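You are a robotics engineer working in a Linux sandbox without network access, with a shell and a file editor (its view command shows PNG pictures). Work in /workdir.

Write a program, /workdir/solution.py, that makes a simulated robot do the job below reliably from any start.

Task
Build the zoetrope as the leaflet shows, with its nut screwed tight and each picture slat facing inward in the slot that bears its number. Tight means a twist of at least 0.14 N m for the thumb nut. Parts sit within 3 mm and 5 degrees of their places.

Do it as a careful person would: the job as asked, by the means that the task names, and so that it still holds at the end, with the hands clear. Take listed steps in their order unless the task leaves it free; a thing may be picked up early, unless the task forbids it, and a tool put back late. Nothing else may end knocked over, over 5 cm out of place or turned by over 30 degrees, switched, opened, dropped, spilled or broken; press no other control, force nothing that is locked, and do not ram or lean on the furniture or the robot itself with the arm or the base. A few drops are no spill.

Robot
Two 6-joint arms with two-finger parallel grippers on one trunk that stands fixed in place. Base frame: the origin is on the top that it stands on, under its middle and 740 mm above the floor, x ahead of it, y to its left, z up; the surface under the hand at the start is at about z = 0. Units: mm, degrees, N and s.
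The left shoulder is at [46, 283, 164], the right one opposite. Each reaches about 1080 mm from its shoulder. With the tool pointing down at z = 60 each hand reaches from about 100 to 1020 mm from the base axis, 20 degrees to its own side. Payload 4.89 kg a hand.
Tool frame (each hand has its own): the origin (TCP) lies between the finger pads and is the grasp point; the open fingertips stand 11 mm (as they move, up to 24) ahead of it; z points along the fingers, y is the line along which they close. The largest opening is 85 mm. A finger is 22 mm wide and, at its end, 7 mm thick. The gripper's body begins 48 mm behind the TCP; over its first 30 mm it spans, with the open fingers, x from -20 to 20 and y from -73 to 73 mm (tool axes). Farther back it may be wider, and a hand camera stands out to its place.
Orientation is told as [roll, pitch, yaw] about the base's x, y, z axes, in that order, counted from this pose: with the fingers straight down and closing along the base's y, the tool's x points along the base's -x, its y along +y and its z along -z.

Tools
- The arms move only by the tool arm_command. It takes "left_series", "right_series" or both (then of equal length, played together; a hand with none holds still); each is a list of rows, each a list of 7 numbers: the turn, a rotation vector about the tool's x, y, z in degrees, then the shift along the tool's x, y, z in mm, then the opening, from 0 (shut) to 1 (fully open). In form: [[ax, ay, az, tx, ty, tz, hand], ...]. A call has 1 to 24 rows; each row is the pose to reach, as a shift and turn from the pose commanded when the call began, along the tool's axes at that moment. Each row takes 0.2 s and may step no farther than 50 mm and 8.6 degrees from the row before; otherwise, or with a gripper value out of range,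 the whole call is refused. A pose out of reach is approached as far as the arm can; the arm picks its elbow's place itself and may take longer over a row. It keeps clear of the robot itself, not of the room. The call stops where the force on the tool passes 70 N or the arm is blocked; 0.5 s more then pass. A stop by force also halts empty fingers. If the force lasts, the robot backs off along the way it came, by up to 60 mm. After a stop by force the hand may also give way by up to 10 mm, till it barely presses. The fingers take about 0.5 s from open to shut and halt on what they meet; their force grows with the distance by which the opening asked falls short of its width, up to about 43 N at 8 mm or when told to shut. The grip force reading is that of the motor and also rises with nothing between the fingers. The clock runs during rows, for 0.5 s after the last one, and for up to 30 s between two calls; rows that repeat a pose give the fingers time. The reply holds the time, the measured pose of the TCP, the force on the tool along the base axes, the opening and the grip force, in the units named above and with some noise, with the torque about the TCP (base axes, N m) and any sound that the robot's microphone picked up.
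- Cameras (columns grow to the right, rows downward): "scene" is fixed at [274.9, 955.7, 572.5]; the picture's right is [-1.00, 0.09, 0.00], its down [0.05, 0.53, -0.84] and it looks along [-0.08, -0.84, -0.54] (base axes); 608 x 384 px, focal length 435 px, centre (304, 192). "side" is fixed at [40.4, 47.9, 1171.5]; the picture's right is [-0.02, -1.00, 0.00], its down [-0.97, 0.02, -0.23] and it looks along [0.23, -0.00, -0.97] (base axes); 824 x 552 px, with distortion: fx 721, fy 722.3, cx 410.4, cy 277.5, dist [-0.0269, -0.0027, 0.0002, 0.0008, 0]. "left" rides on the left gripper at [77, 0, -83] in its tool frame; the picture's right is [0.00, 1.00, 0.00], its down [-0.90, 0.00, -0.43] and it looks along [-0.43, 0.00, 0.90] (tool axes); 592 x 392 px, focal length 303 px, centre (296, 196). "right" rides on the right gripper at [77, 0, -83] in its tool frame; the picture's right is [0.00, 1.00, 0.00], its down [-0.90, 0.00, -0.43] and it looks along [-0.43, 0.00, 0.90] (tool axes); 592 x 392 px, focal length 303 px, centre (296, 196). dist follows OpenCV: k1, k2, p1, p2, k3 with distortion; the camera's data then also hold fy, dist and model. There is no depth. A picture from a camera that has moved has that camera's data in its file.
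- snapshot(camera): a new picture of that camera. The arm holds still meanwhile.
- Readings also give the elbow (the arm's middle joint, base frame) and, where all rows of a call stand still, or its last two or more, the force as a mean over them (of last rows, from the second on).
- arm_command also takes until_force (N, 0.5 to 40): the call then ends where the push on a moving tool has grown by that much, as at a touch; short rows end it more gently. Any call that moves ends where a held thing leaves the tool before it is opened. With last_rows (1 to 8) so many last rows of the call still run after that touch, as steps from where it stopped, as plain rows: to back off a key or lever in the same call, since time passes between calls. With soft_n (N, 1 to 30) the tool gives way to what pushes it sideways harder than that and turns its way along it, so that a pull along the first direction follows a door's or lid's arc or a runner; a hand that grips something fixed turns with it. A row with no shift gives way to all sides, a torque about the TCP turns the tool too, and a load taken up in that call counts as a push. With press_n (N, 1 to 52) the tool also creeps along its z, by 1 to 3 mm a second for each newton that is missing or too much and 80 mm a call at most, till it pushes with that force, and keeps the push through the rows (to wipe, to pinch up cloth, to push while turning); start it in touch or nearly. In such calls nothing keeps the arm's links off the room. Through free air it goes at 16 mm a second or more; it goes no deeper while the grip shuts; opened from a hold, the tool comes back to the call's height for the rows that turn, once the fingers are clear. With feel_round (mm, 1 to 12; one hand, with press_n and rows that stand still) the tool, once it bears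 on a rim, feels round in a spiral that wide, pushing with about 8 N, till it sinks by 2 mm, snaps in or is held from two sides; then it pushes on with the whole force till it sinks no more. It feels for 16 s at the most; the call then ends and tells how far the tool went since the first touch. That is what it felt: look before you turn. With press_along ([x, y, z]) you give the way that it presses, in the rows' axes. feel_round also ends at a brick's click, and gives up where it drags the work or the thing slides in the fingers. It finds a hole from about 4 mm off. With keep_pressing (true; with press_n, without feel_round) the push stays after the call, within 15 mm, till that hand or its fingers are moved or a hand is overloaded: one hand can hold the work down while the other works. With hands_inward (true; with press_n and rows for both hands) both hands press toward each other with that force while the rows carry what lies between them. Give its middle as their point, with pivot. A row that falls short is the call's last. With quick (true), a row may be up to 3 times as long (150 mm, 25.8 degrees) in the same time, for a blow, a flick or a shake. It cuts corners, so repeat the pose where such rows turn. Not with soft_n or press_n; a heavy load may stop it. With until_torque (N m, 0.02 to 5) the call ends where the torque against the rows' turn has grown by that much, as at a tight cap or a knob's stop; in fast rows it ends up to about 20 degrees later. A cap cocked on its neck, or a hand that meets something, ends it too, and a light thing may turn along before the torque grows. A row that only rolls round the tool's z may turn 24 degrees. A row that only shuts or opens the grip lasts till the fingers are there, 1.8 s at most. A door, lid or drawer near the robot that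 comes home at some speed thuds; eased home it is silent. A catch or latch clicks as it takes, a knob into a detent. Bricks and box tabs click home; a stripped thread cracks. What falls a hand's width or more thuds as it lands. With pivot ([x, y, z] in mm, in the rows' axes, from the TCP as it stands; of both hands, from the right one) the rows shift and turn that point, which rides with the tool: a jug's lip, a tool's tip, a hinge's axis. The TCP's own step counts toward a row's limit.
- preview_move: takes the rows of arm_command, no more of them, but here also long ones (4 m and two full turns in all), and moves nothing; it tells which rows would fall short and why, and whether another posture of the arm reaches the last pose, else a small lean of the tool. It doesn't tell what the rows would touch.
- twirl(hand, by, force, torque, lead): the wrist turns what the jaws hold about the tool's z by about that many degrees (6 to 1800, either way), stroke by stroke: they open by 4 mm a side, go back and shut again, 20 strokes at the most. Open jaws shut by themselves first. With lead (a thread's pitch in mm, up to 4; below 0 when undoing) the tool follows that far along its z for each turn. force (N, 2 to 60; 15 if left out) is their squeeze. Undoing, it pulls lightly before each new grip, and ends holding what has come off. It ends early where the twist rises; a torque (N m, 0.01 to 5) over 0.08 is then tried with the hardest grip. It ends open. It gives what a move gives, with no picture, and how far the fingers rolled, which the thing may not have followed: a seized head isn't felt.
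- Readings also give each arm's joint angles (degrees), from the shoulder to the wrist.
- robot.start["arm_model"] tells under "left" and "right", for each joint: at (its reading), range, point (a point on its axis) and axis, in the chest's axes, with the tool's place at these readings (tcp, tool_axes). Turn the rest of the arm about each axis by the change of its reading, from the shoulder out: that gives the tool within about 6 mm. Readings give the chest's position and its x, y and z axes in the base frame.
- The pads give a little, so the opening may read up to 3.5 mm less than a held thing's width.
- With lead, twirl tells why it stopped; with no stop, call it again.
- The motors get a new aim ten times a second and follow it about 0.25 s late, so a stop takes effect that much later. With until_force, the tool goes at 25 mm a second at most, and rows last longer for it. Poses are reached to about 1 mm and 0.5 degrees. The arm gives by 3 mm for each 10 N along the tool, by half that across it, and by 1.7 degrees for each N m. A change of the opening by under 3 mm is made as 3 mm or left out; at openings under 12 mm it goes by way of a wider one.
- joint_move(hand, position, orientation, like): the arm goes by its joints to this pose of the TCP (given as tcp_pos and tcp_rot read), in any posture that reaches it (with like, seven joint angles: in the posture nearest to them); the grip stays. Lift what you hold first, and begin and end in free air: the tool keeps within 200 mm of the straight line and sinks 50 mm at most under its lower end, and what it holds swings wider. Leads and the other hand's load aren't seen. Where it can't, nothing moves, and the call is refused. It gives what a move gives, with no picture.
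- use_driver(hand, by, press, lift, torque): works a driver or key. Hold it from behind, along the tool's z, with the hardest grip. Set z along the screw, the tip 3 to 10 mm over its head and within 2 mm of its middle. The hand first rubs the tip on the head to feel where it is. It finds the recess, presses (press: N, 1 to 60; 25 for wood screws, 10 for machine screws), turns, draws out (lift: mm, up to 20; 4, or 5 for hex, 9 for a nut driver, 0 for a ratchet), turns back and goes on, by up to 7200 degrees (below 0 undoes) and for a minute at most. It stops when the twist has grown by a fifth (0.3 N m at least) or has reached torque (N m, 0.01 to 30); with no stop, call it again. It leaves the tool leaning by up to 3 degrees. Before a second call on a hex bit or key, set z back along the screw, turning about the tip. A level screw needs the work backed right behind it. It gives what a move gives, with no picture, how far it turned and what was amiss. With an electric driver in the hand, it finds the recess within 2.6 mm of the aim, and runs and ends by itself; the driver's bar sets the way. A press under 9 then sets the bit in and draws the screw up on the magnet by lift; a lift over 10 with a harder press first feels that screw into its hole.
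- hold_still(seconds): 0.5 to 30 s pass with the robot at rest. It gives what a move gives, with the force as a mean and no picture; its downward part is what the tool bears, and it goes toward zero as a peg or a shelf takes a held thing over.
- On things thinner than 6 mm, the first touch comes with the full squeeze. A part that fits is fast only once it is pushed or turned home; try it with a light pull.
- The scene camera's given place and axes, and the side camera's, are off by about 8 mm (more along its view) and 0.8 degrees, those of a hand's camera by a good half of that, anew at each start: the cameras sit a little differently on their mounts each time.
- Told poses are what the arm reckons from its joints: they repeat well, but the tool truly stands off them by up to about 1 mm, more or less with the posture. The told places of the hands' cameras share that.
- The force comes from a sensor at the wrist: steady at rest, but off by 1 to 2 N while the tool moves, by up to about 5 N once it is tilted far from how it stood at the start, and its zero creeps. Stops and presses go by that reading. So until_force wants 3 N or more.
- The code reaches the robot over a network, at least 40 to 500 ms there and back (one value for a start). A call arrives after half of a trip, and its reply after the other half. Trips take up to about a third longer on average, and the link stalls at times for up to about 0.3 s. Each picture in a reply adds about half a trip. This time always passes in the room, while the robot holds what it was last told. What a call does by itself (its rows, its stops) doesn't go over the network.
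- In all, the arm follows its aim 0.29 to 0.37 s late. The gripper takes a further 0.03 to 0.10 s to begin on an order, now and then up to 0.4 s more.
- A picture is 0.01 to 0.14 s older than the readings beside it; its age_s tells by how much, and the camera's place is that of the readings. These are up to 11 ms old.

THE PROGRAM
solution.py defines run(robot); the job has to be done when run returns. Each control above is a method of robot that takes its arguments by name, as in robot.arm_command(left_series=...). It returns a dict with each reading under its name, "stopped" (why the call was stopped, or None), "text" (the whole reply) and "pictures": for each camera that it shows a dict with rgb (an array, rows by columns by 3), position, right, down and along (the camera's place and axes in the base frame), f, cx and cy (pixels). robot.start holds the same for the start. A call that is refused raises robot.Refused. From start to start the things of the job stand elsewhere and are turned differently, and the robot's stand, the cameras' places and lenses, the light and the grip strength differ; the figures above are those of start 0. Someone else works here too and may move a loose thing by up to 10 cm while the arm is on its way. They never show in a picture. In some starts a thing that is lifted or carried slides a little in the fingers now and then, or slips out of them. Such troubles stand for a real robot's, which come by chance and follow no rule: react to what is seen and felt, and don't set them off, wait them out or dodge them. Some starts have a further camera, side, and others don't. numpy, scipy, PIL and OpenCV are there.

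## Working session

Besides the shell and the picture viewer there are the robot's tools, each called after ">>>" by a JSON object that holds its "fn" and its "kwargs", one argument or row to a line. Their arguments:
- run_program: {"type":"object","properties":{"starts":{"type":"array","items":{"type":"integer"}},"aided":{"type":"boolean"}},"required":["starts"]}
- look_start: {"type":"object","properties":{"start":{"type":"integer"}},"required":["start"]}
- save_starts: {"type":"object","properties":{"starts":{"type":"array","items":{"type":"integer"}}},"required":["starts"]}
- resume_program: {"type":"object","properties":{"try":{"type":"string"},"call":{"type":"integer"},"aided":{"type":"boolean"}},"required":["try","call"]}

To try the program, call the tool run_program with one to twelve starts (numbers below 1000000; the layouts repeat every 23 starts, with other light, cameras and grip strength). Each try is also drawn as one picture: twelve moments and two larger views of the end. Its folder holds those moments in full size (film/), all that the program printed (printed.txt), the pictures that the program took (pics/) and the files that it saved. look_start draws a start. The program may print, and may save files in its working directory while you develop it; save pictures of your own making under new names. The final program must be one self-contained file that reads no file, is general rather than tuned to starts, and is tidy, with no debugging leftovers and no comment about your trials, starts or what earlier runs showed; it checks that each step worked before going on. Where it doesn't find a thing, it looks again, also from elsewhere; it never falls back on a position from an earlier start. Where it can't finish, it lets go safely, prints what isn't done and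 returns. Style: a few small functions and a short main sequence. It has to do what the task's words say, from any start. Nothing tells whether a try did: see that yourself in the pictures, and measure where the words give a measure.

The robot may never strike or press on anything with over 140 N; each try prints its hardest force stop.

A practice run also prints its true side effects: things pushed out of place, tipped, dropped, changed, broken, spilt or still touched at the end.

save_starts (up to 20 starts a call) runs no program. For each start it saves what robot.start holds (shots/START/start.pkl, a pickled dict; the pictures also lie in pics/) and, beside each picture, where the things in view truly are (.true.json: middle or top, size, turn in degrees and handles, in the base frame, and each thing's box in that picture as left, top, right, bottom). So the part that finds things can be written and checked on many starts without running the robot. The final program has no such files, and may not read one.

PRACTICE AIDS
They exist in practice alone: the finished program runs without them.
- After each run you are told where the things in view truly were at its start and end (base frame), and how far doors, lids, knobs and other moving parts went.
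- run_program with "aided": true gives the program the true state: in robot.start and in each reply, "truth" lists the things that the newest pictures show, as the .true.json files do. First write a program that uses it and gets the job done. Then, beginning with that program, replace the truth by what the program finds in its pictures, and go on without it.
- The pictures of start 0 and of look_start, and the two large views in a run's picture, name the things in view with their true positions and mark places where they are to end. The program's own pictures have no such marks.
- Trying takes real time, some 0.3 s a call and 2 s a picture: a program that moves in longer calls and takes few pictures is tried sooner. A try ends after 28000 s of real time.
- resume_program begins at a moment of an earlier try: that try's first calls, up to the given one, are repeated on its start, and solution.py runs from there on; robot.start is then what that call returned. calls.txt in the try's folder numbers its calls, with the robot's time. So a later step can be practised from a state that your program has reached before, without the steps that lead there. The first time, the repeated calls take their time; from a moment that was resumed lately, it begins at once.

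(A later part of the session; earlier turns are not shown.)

>>> {"fn": "run_program", "kwargs": {
  "starts": [92,93,94,95,96,97,98,99,100,101,102,103],
  "aided": true
}}

```text
start 92: the program ran to its end; ended at 1342 s after 668 calls; force stops 0; side effects: none; picture: runs/028_start92/film.png
truly, at the start (base frame, mm): zoetrope foot middle [294.0, 30.0, 50.0], turned -105.0 degrees; steel collar middle [145.0, 112.0, 7.0], turned -75.0 degrees; slotted drum middle [313.0, 429.0, 13.0], turned -96.0 degrees; picture slat middle [265.0, -96.0, 53.0], turned -90.0 degrees; picture slat middle [170.0, 216.0, 53.0], turned -90.0 degrees; picture slat middle [360.0, 216.0, 53.0], turned -90.0 degrees; picture slat middle [170.0, -96.0, 53.0], turned -90.0 degrees; picture slat middle [265.0, 216.0, 53.0], turned -90.0 degrees; picture slat middle [360.0, -96.0, 53.0], turned -90.0 degrees; picture slat middle [170.0, 280.0, 53.0], turned -90.0 degrees; picture slat middle [265.0, -160.0, 53.0], turned -90.0 degrees; picture slat middle [360.0, -160.0, 53.0], turned -90.0 degrees; picture slat middle [265.0, 280.0, 53.0], turned -90.0 degrees; picture slat middle [170.0, -160.0, 53.0], turned -90.0 degrees; picture slat middle [360.0, 280.0, 53.0], turned -90.0 degrees; red hoop middle [286.0, -341.0, 10.0], turned -62.0 degrees
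truly, at the end (base frame, mm): zoetrope foot middle [294.0, 30.0, 50.0], turned -107.0 degrees; steel collar middle [294.0, 29.0, 57.0], turned -76.0 degrees; slotted drum middle [294.0, 30.0, 77.0], turned -107.0 degrees; picture slat middle [376.0, 5.0, 118.0], turned -107.0 degrees; picture slat middle [352.0, -33.0, 118.0], turned -137.0 degrees; picture slat middle [313.0, -54.0, 118.0], turned -167.0 degrees; picture slat middle [268.0, -52.0, 118.0], turned 163.0 degrees; picture slat middle [231.0, -28.0, 118.0], turned 133.0 degrees; picture slat middle [210.0, 11.0, 118.0], turned 103.0 degrees; picture slat middle [212.0, 55.0, 118.0], turned 73.0 degrees; picture slat middle [235.0, 92.0, 118.0], turned 43.0 degrees; picture slat middle [274.0, 114.0, 118.0], turned 14.0 degrees; picture slat middle [319.0, 113.0, 118.0], turned -17.0 degrees; picture slat middle [357.0, 89.0, 118.0], turned -47.0 degrees; picture slat middle [378.0, 50.0, 118.0], turned -77.0 degrees; red hoop middle [292.0, 30.0, 159.0], turned -63.0 degrees

start 93: the program ran to its end; ended at 1133 s after 556 calls; force stops 0; side effects: none; picture: runs/028_start93/film.png
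truly, at the start (base frame, mm): zoetrope foot middle [293.0, 63.0, 50.0], turned -102.0 degrees; steel collar middle [106.0, 98.0, 7.0], turned -120.0 degrees; slotted drum middle [257.0, 464.0, 13.0], turned -120.0 degrees; picture slat middle [265.0, -96.0, 53.0], turned -90.0 degrees; picture slat middle [170.0, 216.0, 53.0], turned -90.0 degrees; picture slat middle [360.0, 216.0, 53.0], turned -90.0 degrees; picture slat middle [170.0, -96.0, 53.0], turned -90.0 degrees; picture slat middle [265.0, 216.0, 53.0], turned -90.0 degrees; picture slat middle [360.0, -96.0, 53.0], turned -90.0 degrees; picture slat middle [170.0, 280.0, 53.0], turned -90.0 degrees; picture slat middle [265.0, -160.0, 53.0], turned -90.0 degrees; picture slat middle [360.0, -160.0, 53.0], turned -90.0 degrees; picture slat middle [265.0, 280.0, 53.0], turned -90.0 degrees; picture slat middle [170.0, -160.0, 53.0], turned -90.0 degrees; picture slat middle [360.0, 280.0, 53.0], turned -90.0 degrees; red hoop middle [266.0, -344.0, 10.0], turned -92.0 degrees
truly, at the end (base frame, mm): zoetrope foot middle [293.0, 62.0, 50.0], turned -102.0 degrees; steel collar middle [293.0, 62.0, 57.0], turned -120.0 degrees; slotted drum middle [293.0, 62.0, 77.0], turned -120.0 degrees; picture slat middle [368.0, 18.0, 118.0], turned -120.0 degrees; picture slat middle [336.0, -12.0, 118.0], turned -150.0 degrees; picture slat middle [293.0, -24.0, 118.0], turned 180.0 degrees; picture slat middle [250.0, -13.0, 118.0], turned 150.0 degrees; picture slat middle [219.0, 18.0, 118.0], turned 120.0 degrees; picture slat middle [207.0, 61.0, 118.0], turned 90.0 degrees; picture slat middle [219.0, 104.0, 118.0], turned 60.0 degrees; picture slat middle [250.0, 136.0, 118.0], turned 30.0 degrees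; picture slat middle [292.0, 148.0, 118.0], turned 0.0 degrees; picture slat middle [336.0, 136.0, 118.0], turned -30.0 degrees; picture slat middle [367.0, 105.0, 118.0], turned -60.0 degrees; picture slat middle [379.0, 62.0, 118.0], turned -90.0 degrees; red hoop middle [293.0, 61.0, 159.0], turned -92.0 degrees

start 94: the program ran to its end; ended at 1072 s after 662 calls; force stops 0; side effects: none; picture: runs/028_start94/film.png
truly, at the start (base frame, mm): zoetrope foot middle [358.0, 108.0, 50.0], turned -90.0 degrees; steel collar middle [205.0, 120.0, 7.0], turned -103.0 degrees; slotted drum middle [275.0, 488.0, 13.0], turned -104.0 degrees; picture slat middle [315.0, -46.0, 53.0], turned -90.0 degrees; picture slat middle [220.0, 266.0, 53.0], turned -90.0 degrees; picture slat middle [410.0, 266.0, 53.0], turned -90.0 degrees; picture slat middle [220.0, -46.0, 53.0], turned -90.0 degrees; picture slat middle [315.0, 266.0, 53.0], turned -90.0 degrees; picture slat middle [410.0, -46.0, 53.0], turned -90.0 degrees; picture slat middle [220.0, 330.0, 53.0], turned -90.0 degrees; picture slat middle [315.0, -110.0, 53.0], turned -90.0 degrees; picture slat middle [410.0, -110.0, 53.0], turned -90.0 degrees; picture slat middle [315.0, 330.0, 53.0], turned -90.0 degrees; picture slat middle [220.0, -110.0, 53.0], turned -90.0 degrees; picture slat middle [410.0, 330.0, 53.0], turned -90.0 degrees; red hoop middle [231.0, -279.0, 10.0], turned -88.0 degrees
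truly, at the end (base frame, mm): zoetrope foot middle [358.0, 108.0, 50.0], turned -90.0 degrees; steel collar middle [358.0, 108.0, 57.0], turned -103.0 degrees; slotted drum middle [359.0, 108.0, 77.0], turned -104.0 degrees; picture slat middle [442.0, 88.0, 118.0], turned -104.0 degrees; picture slat middle [421.0, 49.0, 118.0], turned -134.0 degrees; picture slat middle [383.0, 25.0, 118.0], turned -163.0 degrees; picture slat middle [339.0, 24.0, 118.0], turned 166.0 degrees; picture slat middle [299.0, 46.0, 118.0], turned 136.0 degrees; picture slat middle [277.0, 84.0, 118.0], turned 106.0 degrees; picture slat middle [275.0, 128.0, 118.0], turned 76.0 degrees; picture slat middle [296.0, 167.0, 118.0], turned 46.0 degrees; picture slat middle [334.0, 190.0, 118.0], turned 16.0 degrees; picture slat middle [379.0, 191.0, 118.0], turned -14.0 degrees; picture slat middle [417.0, 170.0, 118.0], turned -44.0 degrees; picture slat middle [441.0, 132.0, 118.0], turned -74.0 degrees; red hoop middle [359.0, 109.0, 159.0], turned -87.0 degrees
the drum slipped out of the fingers
the slat slipped out of the fingers

start 95: the program ran to its end; ended at 1240 s after 762 calls; force stops 0; side effects: none; picture: runs/028_start95/film.png
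truly, at the start (base frame, mm): zoetrope foot middle [322.0, 113.0, 50.0], turned -85.0 degrees; steel collar middle [191.0, 178.0, 7.0], turned -70.0 degrees; slotted drum middle [275.0, 469.0, 13.0], turned -88.0 degrees; picture slat middle [315.0, -46.0, 53.0], turned -90.0 degrees; picture slat middle [220.0, 266.0, 53.0], turned -90.0 degrees; picture slat middle [410.0, 266.0, 53.0], turned -90.0 degrees; picture slat middle [220.0, -46.0, 53.0], turned -90.0 degrees; picture slat middle [315.0, 266.0, 53.0], turned -90.0 degrees; picture slat middle [410.0, -46.0, 53.0], turned -90.0 degrees; picture slat middle [220.0, 330.0, 53.0], turned -90.0 degrees; picture slat middle [315.0, -110.0, 53.0], turned -90.0 degrees; picture slat middle [410.0, -110.0, 53.0], turned -90.0 degrees; picture slat middle [315.0, 330.0, 53.0], turned -90.0 degrees; picture slat middle [220.0, -110.0, 53.0], turned -90.0 degrees; picture slat middle [410.0, 330.0, 53.0], turned -90.0 degrees; red hoop middle [203.0, -257.0, 10.0], turned -89.0 degrees
truly, at the end (base frame, mm): zoetrope foot middle [321.0, 112.0, 50.0], turned -85.0 degrees; steel collar middle [321.0, 112.0, 57.0], turned -70.0 degrees; slotted drum middle [321.0, 112.0, 77.0], turned -90.0 degrees; picture slat middle [407.0, 112.0, 118.0], turned -90.0 degrees; picture slat middle [396.0, 69.0, 118.0], turned -120.0 degrees; picture slat middle [364.0, 38.0, 118.0], turned -150.0 degrees; picture slat middle [322.0, 25.0, 118.0], turned -180.0 degrees; picture slat middle [279.0, 37.0, 118.0], turned 150.0 degrees; picture slat middle [247.0, 69.0, 118.0], turned 120.0 degrees; picture slat middle [235.0, 111.0, 118.0], turned 90.0 degrees; picture slat middle [247.0, 155.0, 118.0], turned 60.0 degrees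; picture slat middle [279.0, 186.0, 118.0], turned 30.0 degrees; picture slat middle [321.0, 198.0, 118.0], turned 0.0 degrees; picture slat middle [364.0, 185.0, 118.0], turned -30.0 degrees; picture slat middle [396.0, 154.0, 118.0], turned -60.0 degrees; red hoop middle [322.0, 112.0, 159.0], turned -121.0 degrees
the drum slipped out of the fingers
the slat slipped out of the fingers
the slat slipped out of the fingers
the slat slipped out of the fingers
the hoop doesn't go over the slats

start 96: the program ran to its end; ended at 1317 s after 633 calls; force stops 0; side effects: none; picture: runs/028_start96/film.png
truly, at the start (base frame, mm): zoetrope foot middle [342.0, 132.0, 50.0], turned -81.0 degrees; steel collar middle [164.0, 91.0, 7.0], turned -91.0 degrees; slotted drum middle [258.0, 490.0, 13.0], turned -96.0 degrees; picture slat middle [315.0, -46.0, 53.0], turned -90.0 degrees; picture slat middle [220.0, 266.0, 53.0], turned -90.0 degrees; picture slat middle [410.0, 266.0, 53.0], turned -90.0 degrees; picture slat middle [220.0, -46.0, 53.0], turned -90.0 degrees; picture slat middle [315.0, 266.0, 53.0], turned -90.0 degrees; picture slat middle [410.0, -46.0, 53.0], turned -90.0 degrees; picture slat middle [220.0, 330.0, 53.0], turned -90.0 degrees; picture slat middle [315.0, -110.0, 53.0], turned -90.0 degrees; picture slat middle [410.0, -110.0, 53.0], turned -90.0 degrees; picture slat middle [315.0, 330.0, 53.0], turned -90.0 degrees; picture slat middle [220.0, -110.0, 53.0], turned -90.0 degrees; picture slat middle [410.0, 330.0, 53.0], turned -90.0 degrees; red hoop middle [353.0, -303.0, 10.0], turned -102.0 degrees
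truly, at the end (base frame, mm): zoetrope foot middle [342.0, 131.0, 50.0], turned -81.0 degrees; steel collar middle [342.0, 131.0, 57.0], turned -90.0 degrees; slotted drum middle [342.0, 131.0, 77.0], turned -104.0 degrees; picture slat middle [426.0, 109.0, 118.0], turned -104.0 degrees; picture slat middle [403.0, 71.0, 118.0], turned -134.0 degrees; picture slat middle [365.0, 48.0, 118.0], turned -164.0 degrees; picture slat middle [321.0, 48.0, 118.0], turned 166.0 degrees; picture slat middle [282.0, 69.0, 118.0], turned 136.0 degrees; picture slat middle [259.0, 108.0, 118.0], turned 106.0 degrees; picture slat middle [258.0, 152.0, 118.0], turned 76.0 degrees; picture slat middle [280.0, 191.0, 118.0], turned 46.0 degrees; picture slat middle [318.0, 213.0, 118.0], turned 16.0 degrees; picture slat middle [363.0, 214.0, 118.0], turned -14.0 degrees; picture slat middle [402.0, 193.0, 118.0], turned -44.0 degrees; picture slat middle [425.0, 154.0, 118.0], turned -74.0 degrees; red hoop middle [341.0, 131.0, 159.0], turned -102.0 degrees

start 97: the program ran to its end; ended at 717 s after 340 calls; force stops 0; side effects: none; picture: runs/028_start97/film.png
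truly, at the start (base frame, mm): zoetrope foot middle [331.0, 78.0, 50.0], turned -99.0 degrees; steel collar middle [140.0, 112.0, 7.0], turned -86.0 degrees; slotted drum middle [421.0, 515.0, 13.0], turned -94.0 degrees; picture slat middle [315.0, -46.0, 53.0], turned -90.0 degrees; picture slat middle [220.0, 266.0, 53.0], turned -90.0 degrees; picture slat middle [410.0, 266.0, 53.0], turned -90.0 degrees; picture slat middle [220.0, -46.0, 53.0], turned -90.0 degrees; picture slat middle [315.0, 266.0, 53.0], turned -90.0 degrees; picture slat middle [410.0, -46.0, 53.0], turned -90.0 degrees; picture slat middle [220.0, 330.0, 53.0], turned -90.0 degrees; picture slat middle [315.0, -110.0, 53.0], turned -90.0 degrees; picture slat middle [410.0, -110.0, 53.0], turned -90.0 degrees; picture slat middle [315.0, 330.0, 53.0], turned -90.0 degrees; picture slat middle [220.0, -110.0, 53.0], turned -90.0 degrees; picture slat middle [410.0, 330.0, 53.0], turned -90.0 degrees; red hoop middle [237.0, -264.0, 10.0], turned -101.0 degrees
truly, at the end (base frame, mm): zoetrope foot middle [331.0, 78.0, 50.0], turned -98.0 degrees; steel collar middle [331.0, 78.0, 57.0], turned -87.0 degrees; slotted drum middle [331.0, 78.0, 77.0], turned -91.0 degrees; picture slat middle [420.0, 76.0, 117.0], turned -91.0 degrees; picture slat middle [402.0, 35.0, 117.0], turned -121.0 degrees; picture slat middle [371.0, 5.0, 117.0], turned -151.0 degrees; picture slat middle [330.0, -8.0, 118.0], turned 179.0 degrees; picture slat middle [333.0, 287.0, 21.0], turned 4.0 degrees; picture slat middle [410.0, -46.0, 53.0], turned -90.0 degrees; picture slat middle [220.0, 330.0, 53.0], turned -90.0 degrees; picture slat middle [315.0, -110.0, 53.0], turned -90.0 degrees; picture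 slat middle [410.0, -110.0, 53.0], turned -90.0 degrees; picture slat middle [332.0, 167.0, 117.0], turned -1.0 degrees; picture slat middle [373.0, 149.0, 117.0], turned -31.0 degrees; picture slat middle [406.0, 120.0, 118.0], turned -61.0 degrees; red hoop middle [237.0, -264.0, 10.0], turned -101.0 degrees
the slat slipped out of the fingers
the slat slipped out of the fingers
slat 5 is not in its rack
slat 5 is not in its rack
slat 5 is not in its rack
slat 5 is not in its rack
Stopped because slat 5 is not in its rack. Not done: slat 5, slat 6, slat 7, slat 8, slat 9, the hoop, standing the slats upright

start 98: the program ran to its end; ended at 1294 s after 721 calls; force stops 0; side effects: none; picture: runs/028_start98/film.png
truly, at the start (base frame, mm): zoetrope foot middle [296.0, 66.0, 50.0], turned -72.0 degrees; steel collar middle [128.0, 89.0, 7.0], turned -79.0 degrees; slotted drum middle [276.0, 429.0, 13.0], turned -94.0 degrees; picture slat middle [265.0, -96.0, 53.0], turned -90.0 degrees; picture slat middle [170.0, 216.0, 53.0], turned -90.0 degrees; picture slat middle [360.0, 216.0, 53.0], turned -90.0 degrees; picture slat middle [170.0, -96.0, 53.0], turned -90.0 degrees; picture slat middle [265.0, 216.0, 53.0], turned -90.0 degrees; picture slat middle [360.0, -96.0, 53.0], turned -90.0 degrees; picture slat middle [170.0, 280.0, 53.0], turned -90.0 degrees; picture slat middle [265.0, -160.0, 53.0], turned -90.0 degrees; picture slat middle [360.0, -160.0, 53.0], turned -90.0 degrees; picture slat middle [265.0, 280.0, 53.0], turned -90.0 degrees; picture slat middle [170.0, -160.0, 53.0], turned -90.0 degrees; picture slat middle [360.0, 280.0, 53.0], turned -90.0 degrees; red hoop middle [317.0, -342.0, 10.0], turned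 -125.0 degrees
truly, at the end (base frame, mm): zoetrope foot middle [295.0, 65.0, 50.0], turned -72.0 degrees; steel collar middle [296.0, 65.0, 57.0], turned -77.0 degrees; slotted drum middle [295.0, 65.0, 77.0], turned -90.0 degrees; picture slat middle [382.0, 65.0, 118.0], turned -90.0 degrees; picture slat middle [370.0, 22.0, 118.0], turned -120.0 degrees; picture slat middle [338.0, -9.0, 118.0], turned -150.0 degrees; picture slat middle [295.0, -20.0, 118.0], turned 180.0 degrees; picture slat middle [252.0, -8.0, 118.0], turned 150.0 degrees; picture slat middle [221.0, 22.0, 118.0], turned 120.0 degrees; picture slat middle [210.0, 66.0, 118.0], turned 90.0 degrees; picture slat middle [221.0, 109.0, 118.0], turned 60.0 degrees; picture slat middle [252.0, 140.0, 118.0], turned 30.0 degrees; picture slat middle [295.0, 151.0, 118.0], turned 0.0 degrees; picture slat middle [339.0, 140.0, 118.0], turned -30.0 degrees; picture slat middle [370.0, 108.0, 118.0], turned -60.0 degrees; red hoop middle [296.0, 67.0, 159.0], turned -126.0 degrees
the fingers missed the collar

start 99: the program ran to its end; ended at 989 s after 545 calls; force stops 0; side effects: none; picture: runs/028_start99/film.png
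truly, at the start (base frame, mm): zoetrope foot middle [337.0, 130.0, 50.0], turned -104.0 degrees; steel collar middle [165.0, 145.0, 7.0], turned -56.0 degrees; slotted drum middle [260.0, 462.0, 13.0], turned -90.0 degrees; picture slat middle [315.0, -46.0, 53.0], turned -90.0 degrees; picture slat middle [220.0, 266.0, 53.0], turned -90.0 degrees; picture slat middle [410.0, 266.0, 53.0], turned -90.0 degrees; picture slat middle [220.0, -46.0, 53.0], turned -90.0 degrees; picture slat middle [315.0, 266.0, 53.0], turned -90.0 degrees; picture slat middle [410.0, -46.0, 53.0], turned -90.0 degrees; picture slat middle [220.0, 330.0, 53.0], turned -90.0 degrees; picture slat middle [315.0, -110.0, 53.0], turned -90.0 degrees; picture slat middle [410.0, -110.0, 53.0], turned -90.0 degrees; picture slat middle [315.0, 330.0, 53.0], turned -90.0 degrees; picture slat middle [220.0, -110.0, 53.0], turned -90.0 degrees; picture slat middle [410.0, 330.0, 53.0], turned -90.0 degrees; red hoop middle [373.0, -289.0, 10.0], turned -125.0 degrees
truly, at the end (base frame, mm): zoetrope foot middle [336.0, 129.0, 50.0], turned -104.0 degrees; steel collar middle [337.0, 129.0, 57.0], turned -60.0 degrees; slotted drum middle [337.0, 129.0, 77.0], turned -91.0 degrees; picture slat middle [423.0, 128.0, 118.0], turned -91.0 degrees; picture slat middle [411.0, 85.0, 118.0], turned -121.0 degrees; picture slat middle [378.0, 54.0, 118.0], turned -151.0 degrees; picture slat middle [335.0, 43.0, 118.0], turned 179.0 degrees; picture slat middle [292.0, 56.0, 118.0], turned 149.0 degrees; picture slat middle [262.0, 88.0, 118.0], turned 119.0 degrees; picture slat middle [252.0, 131.0, 118.0], turned 89.0 degrees; picture slat middle [263.0, 173.0, 118.0], turned 59.0 degrees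; picture slat middle [295.0, 203.0, 118.0], turned 29.0 degrees; picture slat middle [338.0, 215.0, 118.0], turned -1.0 degrees; picture slat middle [381.0, 202.0, 118.0], turned -31.0 degrees; picture slat middle [412.0, 171.0, 118.0], turned -61.0 degrees; red hoop middle [337.0, 130.0, 159.0], turned -126.0 degrees
the slat slipped out of the fingers

start 100: the program ran to its end; ended at 569 s after 293 calls; force stops 0; side effects: none; picture: runs/028_start100/film.png
truly, at the start (base frame, mm): zoetrope foot middle [354.0, 140.0, 50.0], turned -103.0 degrees; steel collar middle [183.0, 82.0, 7.0], turned -92.0 degrees; slotted drum middle [275.0, 514.0, 13.0], turned -106.0 degrees; picture slat middle [315.0, -46.0, 53.0], turned -90.0 degrees; picture slat middle [220.0, 266.0, 53.0], turned -90.0 degrees; picture slat middle [410.0, 266.0, 53.0], turned -90.0 degrees; picture slat middle [220.0, -46.0, 53.0], turned -90.0 degrees; picture slat middle [315.0, 266.0, 53.0], turned -90.0 degrees; picture slat middle [410.0, -46.0, 53.0], turned -90.0 degrees; picture slat middle [220.0, 330.0, 53.0], turned -90.0 degrees; picture slat middle [315.0, -110.0, 53.0], turned -90.0 degrees; picture slat middle [410.0, -110.0, 53.0], turned -90.0 degrees; picture slat middle [315.0, 330.0, 53.0], turned -90.0 degrees; picture slat middle [220.0, -110.0, 53.0], turned -90.0 degrees; picture slat middle [410.0, 330.0, 53.0], turned -90.0 degrees; red hoop middle [318.0, -291.0, 10.0], turned -101.0 degrees
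truly, at the end (base frame, mm): zoetrope foot middle [354.0, 139.0, 50.0], turned -103.0 degrees; steel collar middle [354.0, 138.0, 57.0], turned -92.0 degrees; slotted drum middle [354.0, 139.0, 77.0], turned -105.0 degrees; picture slat middle [438.0, 116.0, 118.0], turned -105.0 degrees; picture slat middle [412.0, 80.0, 117.0], turned -135.0 degrees; picture slat middle [366.0, 264.0, 21.0], turned -90.0 degrees; picture slat middle [220.0, -46.0, 53.0], turned -90.0 degrees; picture slat middle [313.0, 266.0, 53.0], turned -90.0 degrees; picture slat middle [410.0, -46.0, 53.0], turned -90.0 degrees; picture slat middle [220.0, 330.0, 53.0], turned -90.0 degrees; picture slat middle [315.0, -110.0, 53.0], turned -90.0 degrees; picture slat middle [410.0, -110.0, 53.0], turned -90.0 degrees; picture slat middle [375.0, 219.0, 117.0], turned -15.0 degrees; picture slat middle [417.0, 201.0, 117.0], turned -45.0 degrees; picture slat middle [440.0, 162.0, 117.0], turned -75.0 degrees; red hoop middle [318.0, -291.0, 10.0], turned -101.0 degrees
the slat slipped out of the fingers
slat 3 is not in its rack
slat 3 is not in its rack
slat 3 is not in its rack
slat 3 is not in its rack
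Stopped because slat 3 is not in its rack. Not done: slat 3, slat 4, slat 5, slat 6, slat 7, slat 8, slat 9, the hoop, standing the slats upright

start 101: the program ran to its end; ended at 891 s after 551 calls; force stops 0; side effects: none; picture: runs/028_start101/film.png
truly, at the start (base frame, mm): zoetrope foot middle [306.0, 37.0, 50.0], turned -110.0 degrees; steel collar middle [132.0, 89.0, 7.0], turned -62.0 degrees; slotted drum middle [287.0, 459.0, 13.0], turned -110.0 degrees; picture slat middle [265.0, -96.0, 53.0], turned -90.0 degrees; picture slat middle [170.0, 216.0, 53.0], turned -90.0 degrees; picture slat middle [360.0, 216.0, 53.0], turned -90.0 degrees; picture slat middle [170.0, -96.0, 53.0], turned -90.0 degrees; picture slat middle [265.0, 216.0, 53.0], turned -90.0 degrees; picture slat middle [360.0, -96.0, 53.0], turned -90.0 degrees; picture slat middle [170.0, 280.0, 53.0], turned -90.0 degrees; picture slat middle [265.0, -160.0, 53.0], turned -90.0 degrees; picture slat middle [360.0, -160.0, 53.0], turned -90.0 degrees; picture slat middle [265.0, 280.0, 53.0], turned -90.0 degrees; picture slat middle [170.0, -160.0, 53.0], turned -90.0 degrees; picture slat middle [360.0, 280.0, 53.0], turned -90.0 degrees; red hoop middle [276.0, -360.0, 10.0], turned -113.0 degrees
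truly, at the end (base frame, mm): zoetrope foot middle [305.0, 36.0, 50.0], turned -110.0 degrees; steel collar middle [306.0, 35.0, 57.0], turned -61.0 degrees; slotted drum middle [306.0, 36.0, 77.0], turned -104.0 degrees; picture slat middle [389.0, 16.0, 118.0], turned -104.0 degrees; picture slat middle [368.0, -24.0, 118.0], turned -133.0 degrees; picture slat middle [330.0, -47.0, 118.0], turned -163.0 degrees; picture slat middle [286.0, -48.0, 118.0], turned 166.0 degrees; picture slat middle [247.0, -27.0, 118.0], turned 136.0 degrees; picture slat middle [223.0, 11.0, 118.0], turned 106.0 degrees; picture slat middle [222.0, 56.0, 118.0], turned 76.0 degrees; picture slat middle [244.0, 95.0, 118.0], turned 46.0 degrees; picture slat middle [281.0, 118.0, 118.0], turned 16.0 degrees; picture slat middle [326.0, 119.0, 118.0], turned -14.0 degrees; picture slat middle [365.0, 98.0, 118.0], turned -44.0 degrees; picture slat middle [388.0, 60.0, 118.0], turned -74.0 degrees; red hoop middle [305.0, 36.0, 159.0], turned -112.0 degrees

start 102: the program ran to its end; ended at 813 s after 422 calls; force stops 0; side effects: none; picture: runs/028_start102/film.png
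truly, at the start (base frame, mm): zoetrope foot middle [338.0, 120.0, 50.0], turned -103.0 degrees; steel collar middle [185.0, 156.0, 7.0], turned -115.0 degrees; slotted drum middle [242.0, 505.0, 13.0], turned -98.0 degrees; picture slat middle [315.0, -46.0, 53.0], turned -90.0 degrees; picture slat middle [220.0, 266.0, 53.0], turned -90.0 degrees; picture slat middle [410.0, 266.0, 53.0], turned -90.0 degrees; picture slat middle [220.0, -46.0, 53.0], turned -90.0 degrees; picture slat middle [315.0, 266.0, 53.0], turned -90.0 degrees; picture slat middle [410.0, -46.0, 53.0], turned -90.0 degrees; picture slat middle [220.0, 330.0, 53.0], turned -90.0 degrees; picture slat middle [315.0, -110.0, 53.0], turned -90.0 degrees; picture slat middle [410.0, -110.0, 53.0], turned -90.0 degrees; picture slat middle [315.0, 330.0, 53.0], turned -90.0 degrees; picture slat middle [220.0, -110.0, 53.0], turned -90.0 degrees; picture slat middle [410.0, 330.0, 53.0], turned -90.0 degrees; red hoop middle [348.0, -289.0, 10.0], turned -94.0 degrees
truly, at the end (base frame, mm): zoetrope foot middle [338.0, 119.0, 50.0], turned -103.0 degrees; slotted drum middle [338.0, 119.0, 77.0], turned -91.0 degrees; picture slat middle [427.0, 118.0, 117.0], turned -91.0 degrees; picture slat middle [411.0, 75.0, 118.0], turned -121.0 degrees; picture slat middle [381.0, 41.0, 117.0], turned -151.0 degrees; picture slat middle [336.0, 34.0, 118.0], turned 179.0 degrees; picture slat middle [293.0, 46.0, 118.0], turned 149.0 degrees; picture slat middle [262.0, 78.0, 118.0], turned 119.0 degrees; picture slat middle [249.0, 121.0, 117.0], turned 89.0 degrees; picture slat middle [265.0, 163.0, 118.0], turned 59.0 degrees; picture slat middle [386.0, -150.0, 17.0], turned 24.0 degrees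; picture slat middle [340.0, 202.0, 117.0], turned -1.0 degrees; picture slat middle [382.0, 192.0, 118.0], turned -31.0 degrees; picture slat middle [413.0, 161.0, 118.0], turned -61.0 degrees; red hoop middle [348.0, -289.0, 10.0], turned -94.0 degrees; thumb nut middle [338.0, 119.0, 100.0], turned 28.0 degrees
the slat slipped out of the fingers
the slat slipped out of the fingers
slat 9 is not in its rack
slat 9 is not in its rack
slat 9 is not in its rack
slat 9 is not in its rack
Stopped because slat 9 is not in its rack. Not done: slat 9, the hoop, standing the slats upright

start 103: the program ran to its end; ended at 1477 s after 714 calls; force stops 0; side effects: none; picture: runs/028_start103/film.png
truly, at the start (base frame, mm): zoetrope foot middle [362.0, 127.0, 50.0], turned -114.0 degrees; steel collar middle [166.0, 101.0, 7.0], turned -119.0 degrees; slotted drum middle [363.0, 516.0, 13.0], turned -78.0 degrees; picture slat middle [315.0, -46.0, 53.0], turned -90.0 degrees; picture slat middle [220.0, 266.0, 53.0], turned -90.0 degrees; picture slat middle [410.0, 266.0, 53.0], turned -90.0 degrees; picture slat middle [220.0, -46.0, 53.0], turned -90.0 degrees; picture slat middle [315.0, 266.0, 53.0], turned -90.0 degrees; picture slat middle [410.0, -46.0, 53.0], turned -90.0 degrees; picture slat middle [220.0, 330.0, 53.0], turned -90.0 degrees; picture slat middle [315.0, -110.0, 53.0], turned -90.0 degrees; picture slat middle [410.0, -110.0, 53.0], turned -90.0 degrees; picture slat middle [315.0, 330.0, 53.0], turned -90.0 degrees; picture slat middle [220.0, -110.0, 53.0], turned -90.0 degrees; picture slat middle [410.0, 330.0, 53.0], turned -90.0 degrees; red hoop middle [234.0, -305.0, 10.0], turned -98.0 degrees
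truly, at the end (base frame, mm): zoetrope foot middle [362.0, 126.0, 50.0], turned -114.0 degrees; steel collar middle [362.0, 126.0, 57.0], turned -120.0 degrees; slotted drum middle [362.0, 126.0, 77.0], turned -74.0 degrees; picture slat middle [445.0, 150.0, 118.0], turned -73.0 degrees; picture slat middle [445.0, 105.0, 118.0], turned -104.0 degrees; picture slat middle [423.0, 67.0, 118.0], turned -134.0 degrees; picture slat middle [385.0, 43.0, 118.0], turned -164.0 degrees; picture slat middle [341.0, 43.0, 118.0], turned 166.0 degrees; picture slat middle [302.0, 64.0, 118.0], turned 136.0 degrees; picture slat middle [279.0, 103.0, 118.0], turned 106.0 degrees; picture slat middle [279.0, 148.0, 118.0], turned 76.0 degrees; picture slat middle [300.0, 187.0, 118.0], turned 46.0 degrees; picture slat middle [339.0, 209.0, 118.0], turned 16.0 degrees; picture slat middle [383.0, 210.0, 118.0], turned -15.0 degrees; picture slat middle [422.0, 188.0, 118.0], turned -44.0 degrees; red hoop middle [362.0, 126.0, 159.0], turned -98.0 degrees
the slat slipped out of the fingers
```

```bash
cd /workdir && ls && wc -l src/* && cat src/p1*.py src/p2*.py
```

```text
build.py
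ed.py
exp_common.py
lean.py
lib0.py
lib1.py
meas.py
mont.py
ob.py
off.py
pics
pv.py
resume.py
runs
shots
solution.py
src
start0
t1.py
t2.py
t3.py
t4.py
t5.py
tl.py
v
   68 src/collect.py
   58 src/debug.py
   88 src/p1_geometry.py
  127 src/p2_models.py
  172 src/p3_vision.py
  120 src/p4_hand.py
  172 src/p5_bench.py
  459 src/p6_job.py
   48 src/p7_main.py
 1312 total
"""Builds the zoetrope: collar, drum and thumb nut on the spindle, twelve slats in their slots, hoop on top.

Only the hand cameras are used. Parts are found by matching edge models to the pictures.
Units: mm, degrees, N. A hand's pose is [x, y, z, yaw, pitch, roll]; a frame is a 4 x 4 matrix.
"""
import heapq
from collections import namedtuple
from copy import copy
from functools import partial

import cv2
import numpy as np
from numpy.linalg import inv, norm
from scipy.optimize import linear_sum_assignment
from scipy.spatial.transform import Rotation


class Trouble(Exception):
    """A step did not work."""


# ---------------------------------------------------------------- geometry

DOWN = np.diag([-1.0, 1.0, -1.0, 1.0])


def frame(x=0, y=0, z=0, yaw=0, pitch=0, roll=0):
    matrix = np.eye(4)
    matrix[:3, :3] = Rotation.from_euler("ZYX", [yaw, pitch, roll], degrees=True).as_matrix()
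    matrix[:3, 3] = x, y, z
    return matrix


def tool_frame(pose):
    return frame(*pose) @ DOWN


def carry(matrix, points):
    return points @ matrix[:3, :3].T + matrix[:3, 3]


def wrap(angle):
    return (angle + 180) % 360 - 180


def yaw_of(matrix):
    return np.degrees(np.arctan2(matrix[1, 0], matrix[0, 0]))


def tilt_of(matrix):
    return np.degrees(np.arccos(np.clip(matrix[2, 2], -1, 1)))


def apart(a, b):
    return norm(a[:3, 3] - b[:3, 3])


def raised(pose, height):
    return pose + [0, 0, height, 0, 0, 0]


def box(x, y, z, radius=0):
    """A solid as (frame, half sizes, radius of its upright edges), from three spans."""
    spans = np.array([x, y, z], float)
    return frame(*spans.mean(1)), np.ptp(spans, axis=1) / 2, radius


def cylinder(radius, z):
    return box((-radius, radius), (-radius, radius), z, radius)


def placed(matrix, solids):
    return [(matrix @ local, half, radius) for local, half, radius in solids]


def corners(solid):
    signs = np.array(np.meshgrid(*[(-1, 1)] * 3)).reshape(3, -1).T
    return carry(solid[0], signs * solid[1])


def distance(solid, points):
    """How far the nearest of the points is from the solid; below zero inside it."""
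    matrix, half, radius = solid
    x, y, z = (np.abs((points - matrix[:3, 3]) @ matrix[:3, :3]) - half + [radius, radius, 0]).T
    side = np.hypot(np.maximum(x, 0), np.maximum(y, 0)) + np.minimum(np.maximum(x, y), 0) - radius
    return np.min(np.hypot(np.maximum(side, 0), np.maximum(z, 0)) + np.minimum(np.maximum(side, z), 0))


# ---------------------------------------------------------------- what the parts look like

COLOURS = np.log([(.93, .33, .33), (.97, .53, .27), (1.04, .81, .26), (.75, .86, .34), (.36, .72, .42),
                  (.26, .74, .82), (.24, .56, .90), (.34, .47, 1.08), (.54, .41, 1.04), (.75, .36, .85),
                  (.94, .39, .67), (.64, .45, .37)])  # of the numbers 1 to 12, against cream
# A tint weighs the step in log colour from inside an edge to outside it; a clear edge gives 1 or more.
DARK, BROWN, RED = np.array([1., 1., 1.]), np.array([-3., 3.7, 0.]), np.array([-2., 2., 0.])
BRASS, STEEL = np.array([0., -2.5, 2.5]), np.array([7., 0., -7.])


def edge(points, along, outward, tint, wall=0):
    """Rows of [point, tangent, outward normal, tint, height of the wall below that may stand in its way]."""
    columns = np.broadcast_arrays(points, along, outward, tint)
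    return np.column_stack([*columns, np.full(len(points), wall)]).astype(float)


def ring(radius, z, tint, count=48, wall=0, at=(0, 0), inward=False):
    angle = 2 * np.pi * (np.arange(count) + .5) / count
    out = np.column_stack([np.cos(angle), np.sin(angle), 0 * angle])
    return edge(radius * out + [*at, z], np.cross([0, 0, 1], out), -out if inward else out, tint, wall)


def line(a, b, outward, tint, count, wall=0):
    a, b = np.array(a, float), np.array(b, float)
    return edge(a + np.outer((np.arange(count) + 1) / (count + 1), b - a), (b - a) / norm(b - a), outward, tint, wall)


def rectangle(x, y, z, tint, counts, wall=0):
    return np.vstack([line((s * x, -y, z), (s * x, y, z), (s, 0, 0), tint, counts[0], wall) for s in (-1, 1)]
                     + [line((-x, s * y, z), (x, s * y, z), (0, s, 0), tint, counts[1], wall) for s in (-1, 1)])


def turned(edges, matrix):
    turn = matrix[:3, :3].T
    return np.hstack([carry(matrix, edges[:, :3]), edges[:, 3:6] @ turn, edges[:, 6:9] @ turn, edges[:, 9:]])


def against_cream(number):
    colour = COLOURS[number - 1]
    return -2.5 * colour / (colour @ colour)


def slot(number, radius=86, z=6):
    """In the drum's frame: where that number's slat stands, its x pointing outward."""
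    return frame(yaw=30 - 30 * number) @ frame(radius, 0, z)


def drum_edges():
    discs = [turned(ring(12.1, 0, against_cream(n), 16), slot(n, 57.25)) for n in range(1, 13)]
    slots = [turned(rectangle(2.2, 18.3, 0, DARK, (5, 1)), slot(n, 86.3, 19.6)) for n in range(1, 13)]
    return np.vstack(discs + slots)


def band_edge(tint, count):
    """Where a slat's coloured band meets the cream field below it."""
    return line((-2, -17.5, 65.7), (-2, 17.5, 65.7), (0, 0, -1), tint, count)


def slat_edges(number=None):
    """The picture side, which faces -x."""
    band = against_cream(number) if number else np.array([.7, 1., 1.])
    parts = [band_edge(band, 10), line((-2, -17.5, 94), (-2, 17.5, 94), (0, 0, 1), -DARK - (band - band.mean()), 10)]
    for s in (-1, 1):
        parts.append(line((-2, s * 17.5, 65.7), (-2, s * 17.5, 94), (0, s, 0), band.mean() - band, 8))
        parts.append(line((-2, s * 17.5, 22), (-2, s * 17.5, 65.7), (0, s, 0), -DARK, 12))
    return np.vstack(parts)


EDGES = {
    "foot": ring(74.7, 9, BROWN, 96, wall=2),
    "collar": np.vstack([ring(18.3, 14, STEEL, 32), ring(5.2, 14, DARK, 16)]),
    "nut": ring(15, 16.5, BRASS, 32, wall=13),
    "drum": drum_edges(),
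    "hoop": np.vstack([ring(96.8, 19.5, RED, 64, wall=21), ring(81.2, 21, RED, 64, wall=4, inward=True)]),
    "rack": rectangle(109, 57.5, 20, BROWN, (12, 22), wall=20),
}
RACK_SLOTS = [frame(x, y, 5) for x in (-95, 0, 95) for y in (-32, 32)]
RACK_FRONT = np.vstack([EDGES["rack"]] + [turned(slat_edges()[::2], place) for place in RACK_SLOTS])
DRUM_OUTLINE = np.vstack([ring(96, 19.6, DARK, 36, wall=19.6), ring(74, 6, -DARK, 36), ring(14, 26, BRASS, 8, wall=20)])


# ---------------------------------------------------------------- what takes up room

def points_of(*edges):
    return np.vstack(edges)[:, :3]


def rings(*circles, at=(0, 0)):
    return points_of(*(ring(radius, z, DARK, int(radius * .7) + 4, at=at) for radius, z in circles))


def grid(*axes):
    return np.array(np.meshgrid(*axes), float).reshape(3, -1).T


SURFACE = {
    "foot": rings((75, 11), (60, 20), (42, 30), (24, 38), (24, 50), *((5, z) for z in range(58, 101, 7))),
    "collar": rings((18, 14), (18, 5)),
    "nut": rings((15, 16), (15, 5), (4, 19)),
    "drum": rings((96, 20), (96, 10), (96, 0), (78, 20), (14, 26)),
    "hoop": rings((97, 20), (97, 0), (80, 20), (80, 0)),
    "rack": np.vstack([points_of(rectangle(109, 57.5, 20, DARK, (14, 28))),
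                       grid(np.linspace(-109, 109, 13), np.linspace(-57.5, 57.5, 7), [20])]),
    "slat": np.vstack([grid([-2, 2], range(-18, 19, 6), [0, 95]), grid([-2, 2], [-18, 18], range(7, 95, 8))]),
}
SOLID = {
    "foot": [cylinder(75, (0, 20)), cylinder(24, (0, 50)), cylinder(5, (0, 100))],
    "collar": [cylinder(18, (0, 14))], "nut": [cylinder(15, (0, 19))],
    "drum": [cylinder(96, (0, 20))], "hoop": [cylinder(97, (0, 20))],
    "rack": [box((-109, 109), (-57.5, 57.5), (0, 20))], "slat": [box((-2, 2), (-18, 18), (0, 95))],
}
FIXTURES = np.vstack([
    grid(range(-45, 76, 10), range(-35, 36, 10), range(5, 116, 22)),  # the camera mast's clamp
    rings((50, 10), (50, 30), *((30, z) for z in range(130, 500, 20))),  # the mast
    *(rings(*((78, z) for z in range(10, 250, 25)), at=(60, y)) for y in (-420, 420)),  # the arms' bases
    grid([450], range(-350, 431, 20), range(0, 261, 20)) @ [[1, 0, 0], [0, 1, 0], [.6, 0, 1]],  # the leaflet's side
])
HAND_BODY = [box((-20, 20), (-73, 73), (-78, -48)), cylinder(44, (-140, -78)), cylinder(58, (-300, -140)),
             box((-65, -30), (-25, 25), (-125, -80)), box((30, 94), (-16, 16), (-104, -70))]
SHOULDER = cylinder(80, (0, 210))


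def kind_of(name):
    """Slats go by their numbers, other things by their names."""
    return "slat" if isinstance(name, int) else name.split()[-1]
```

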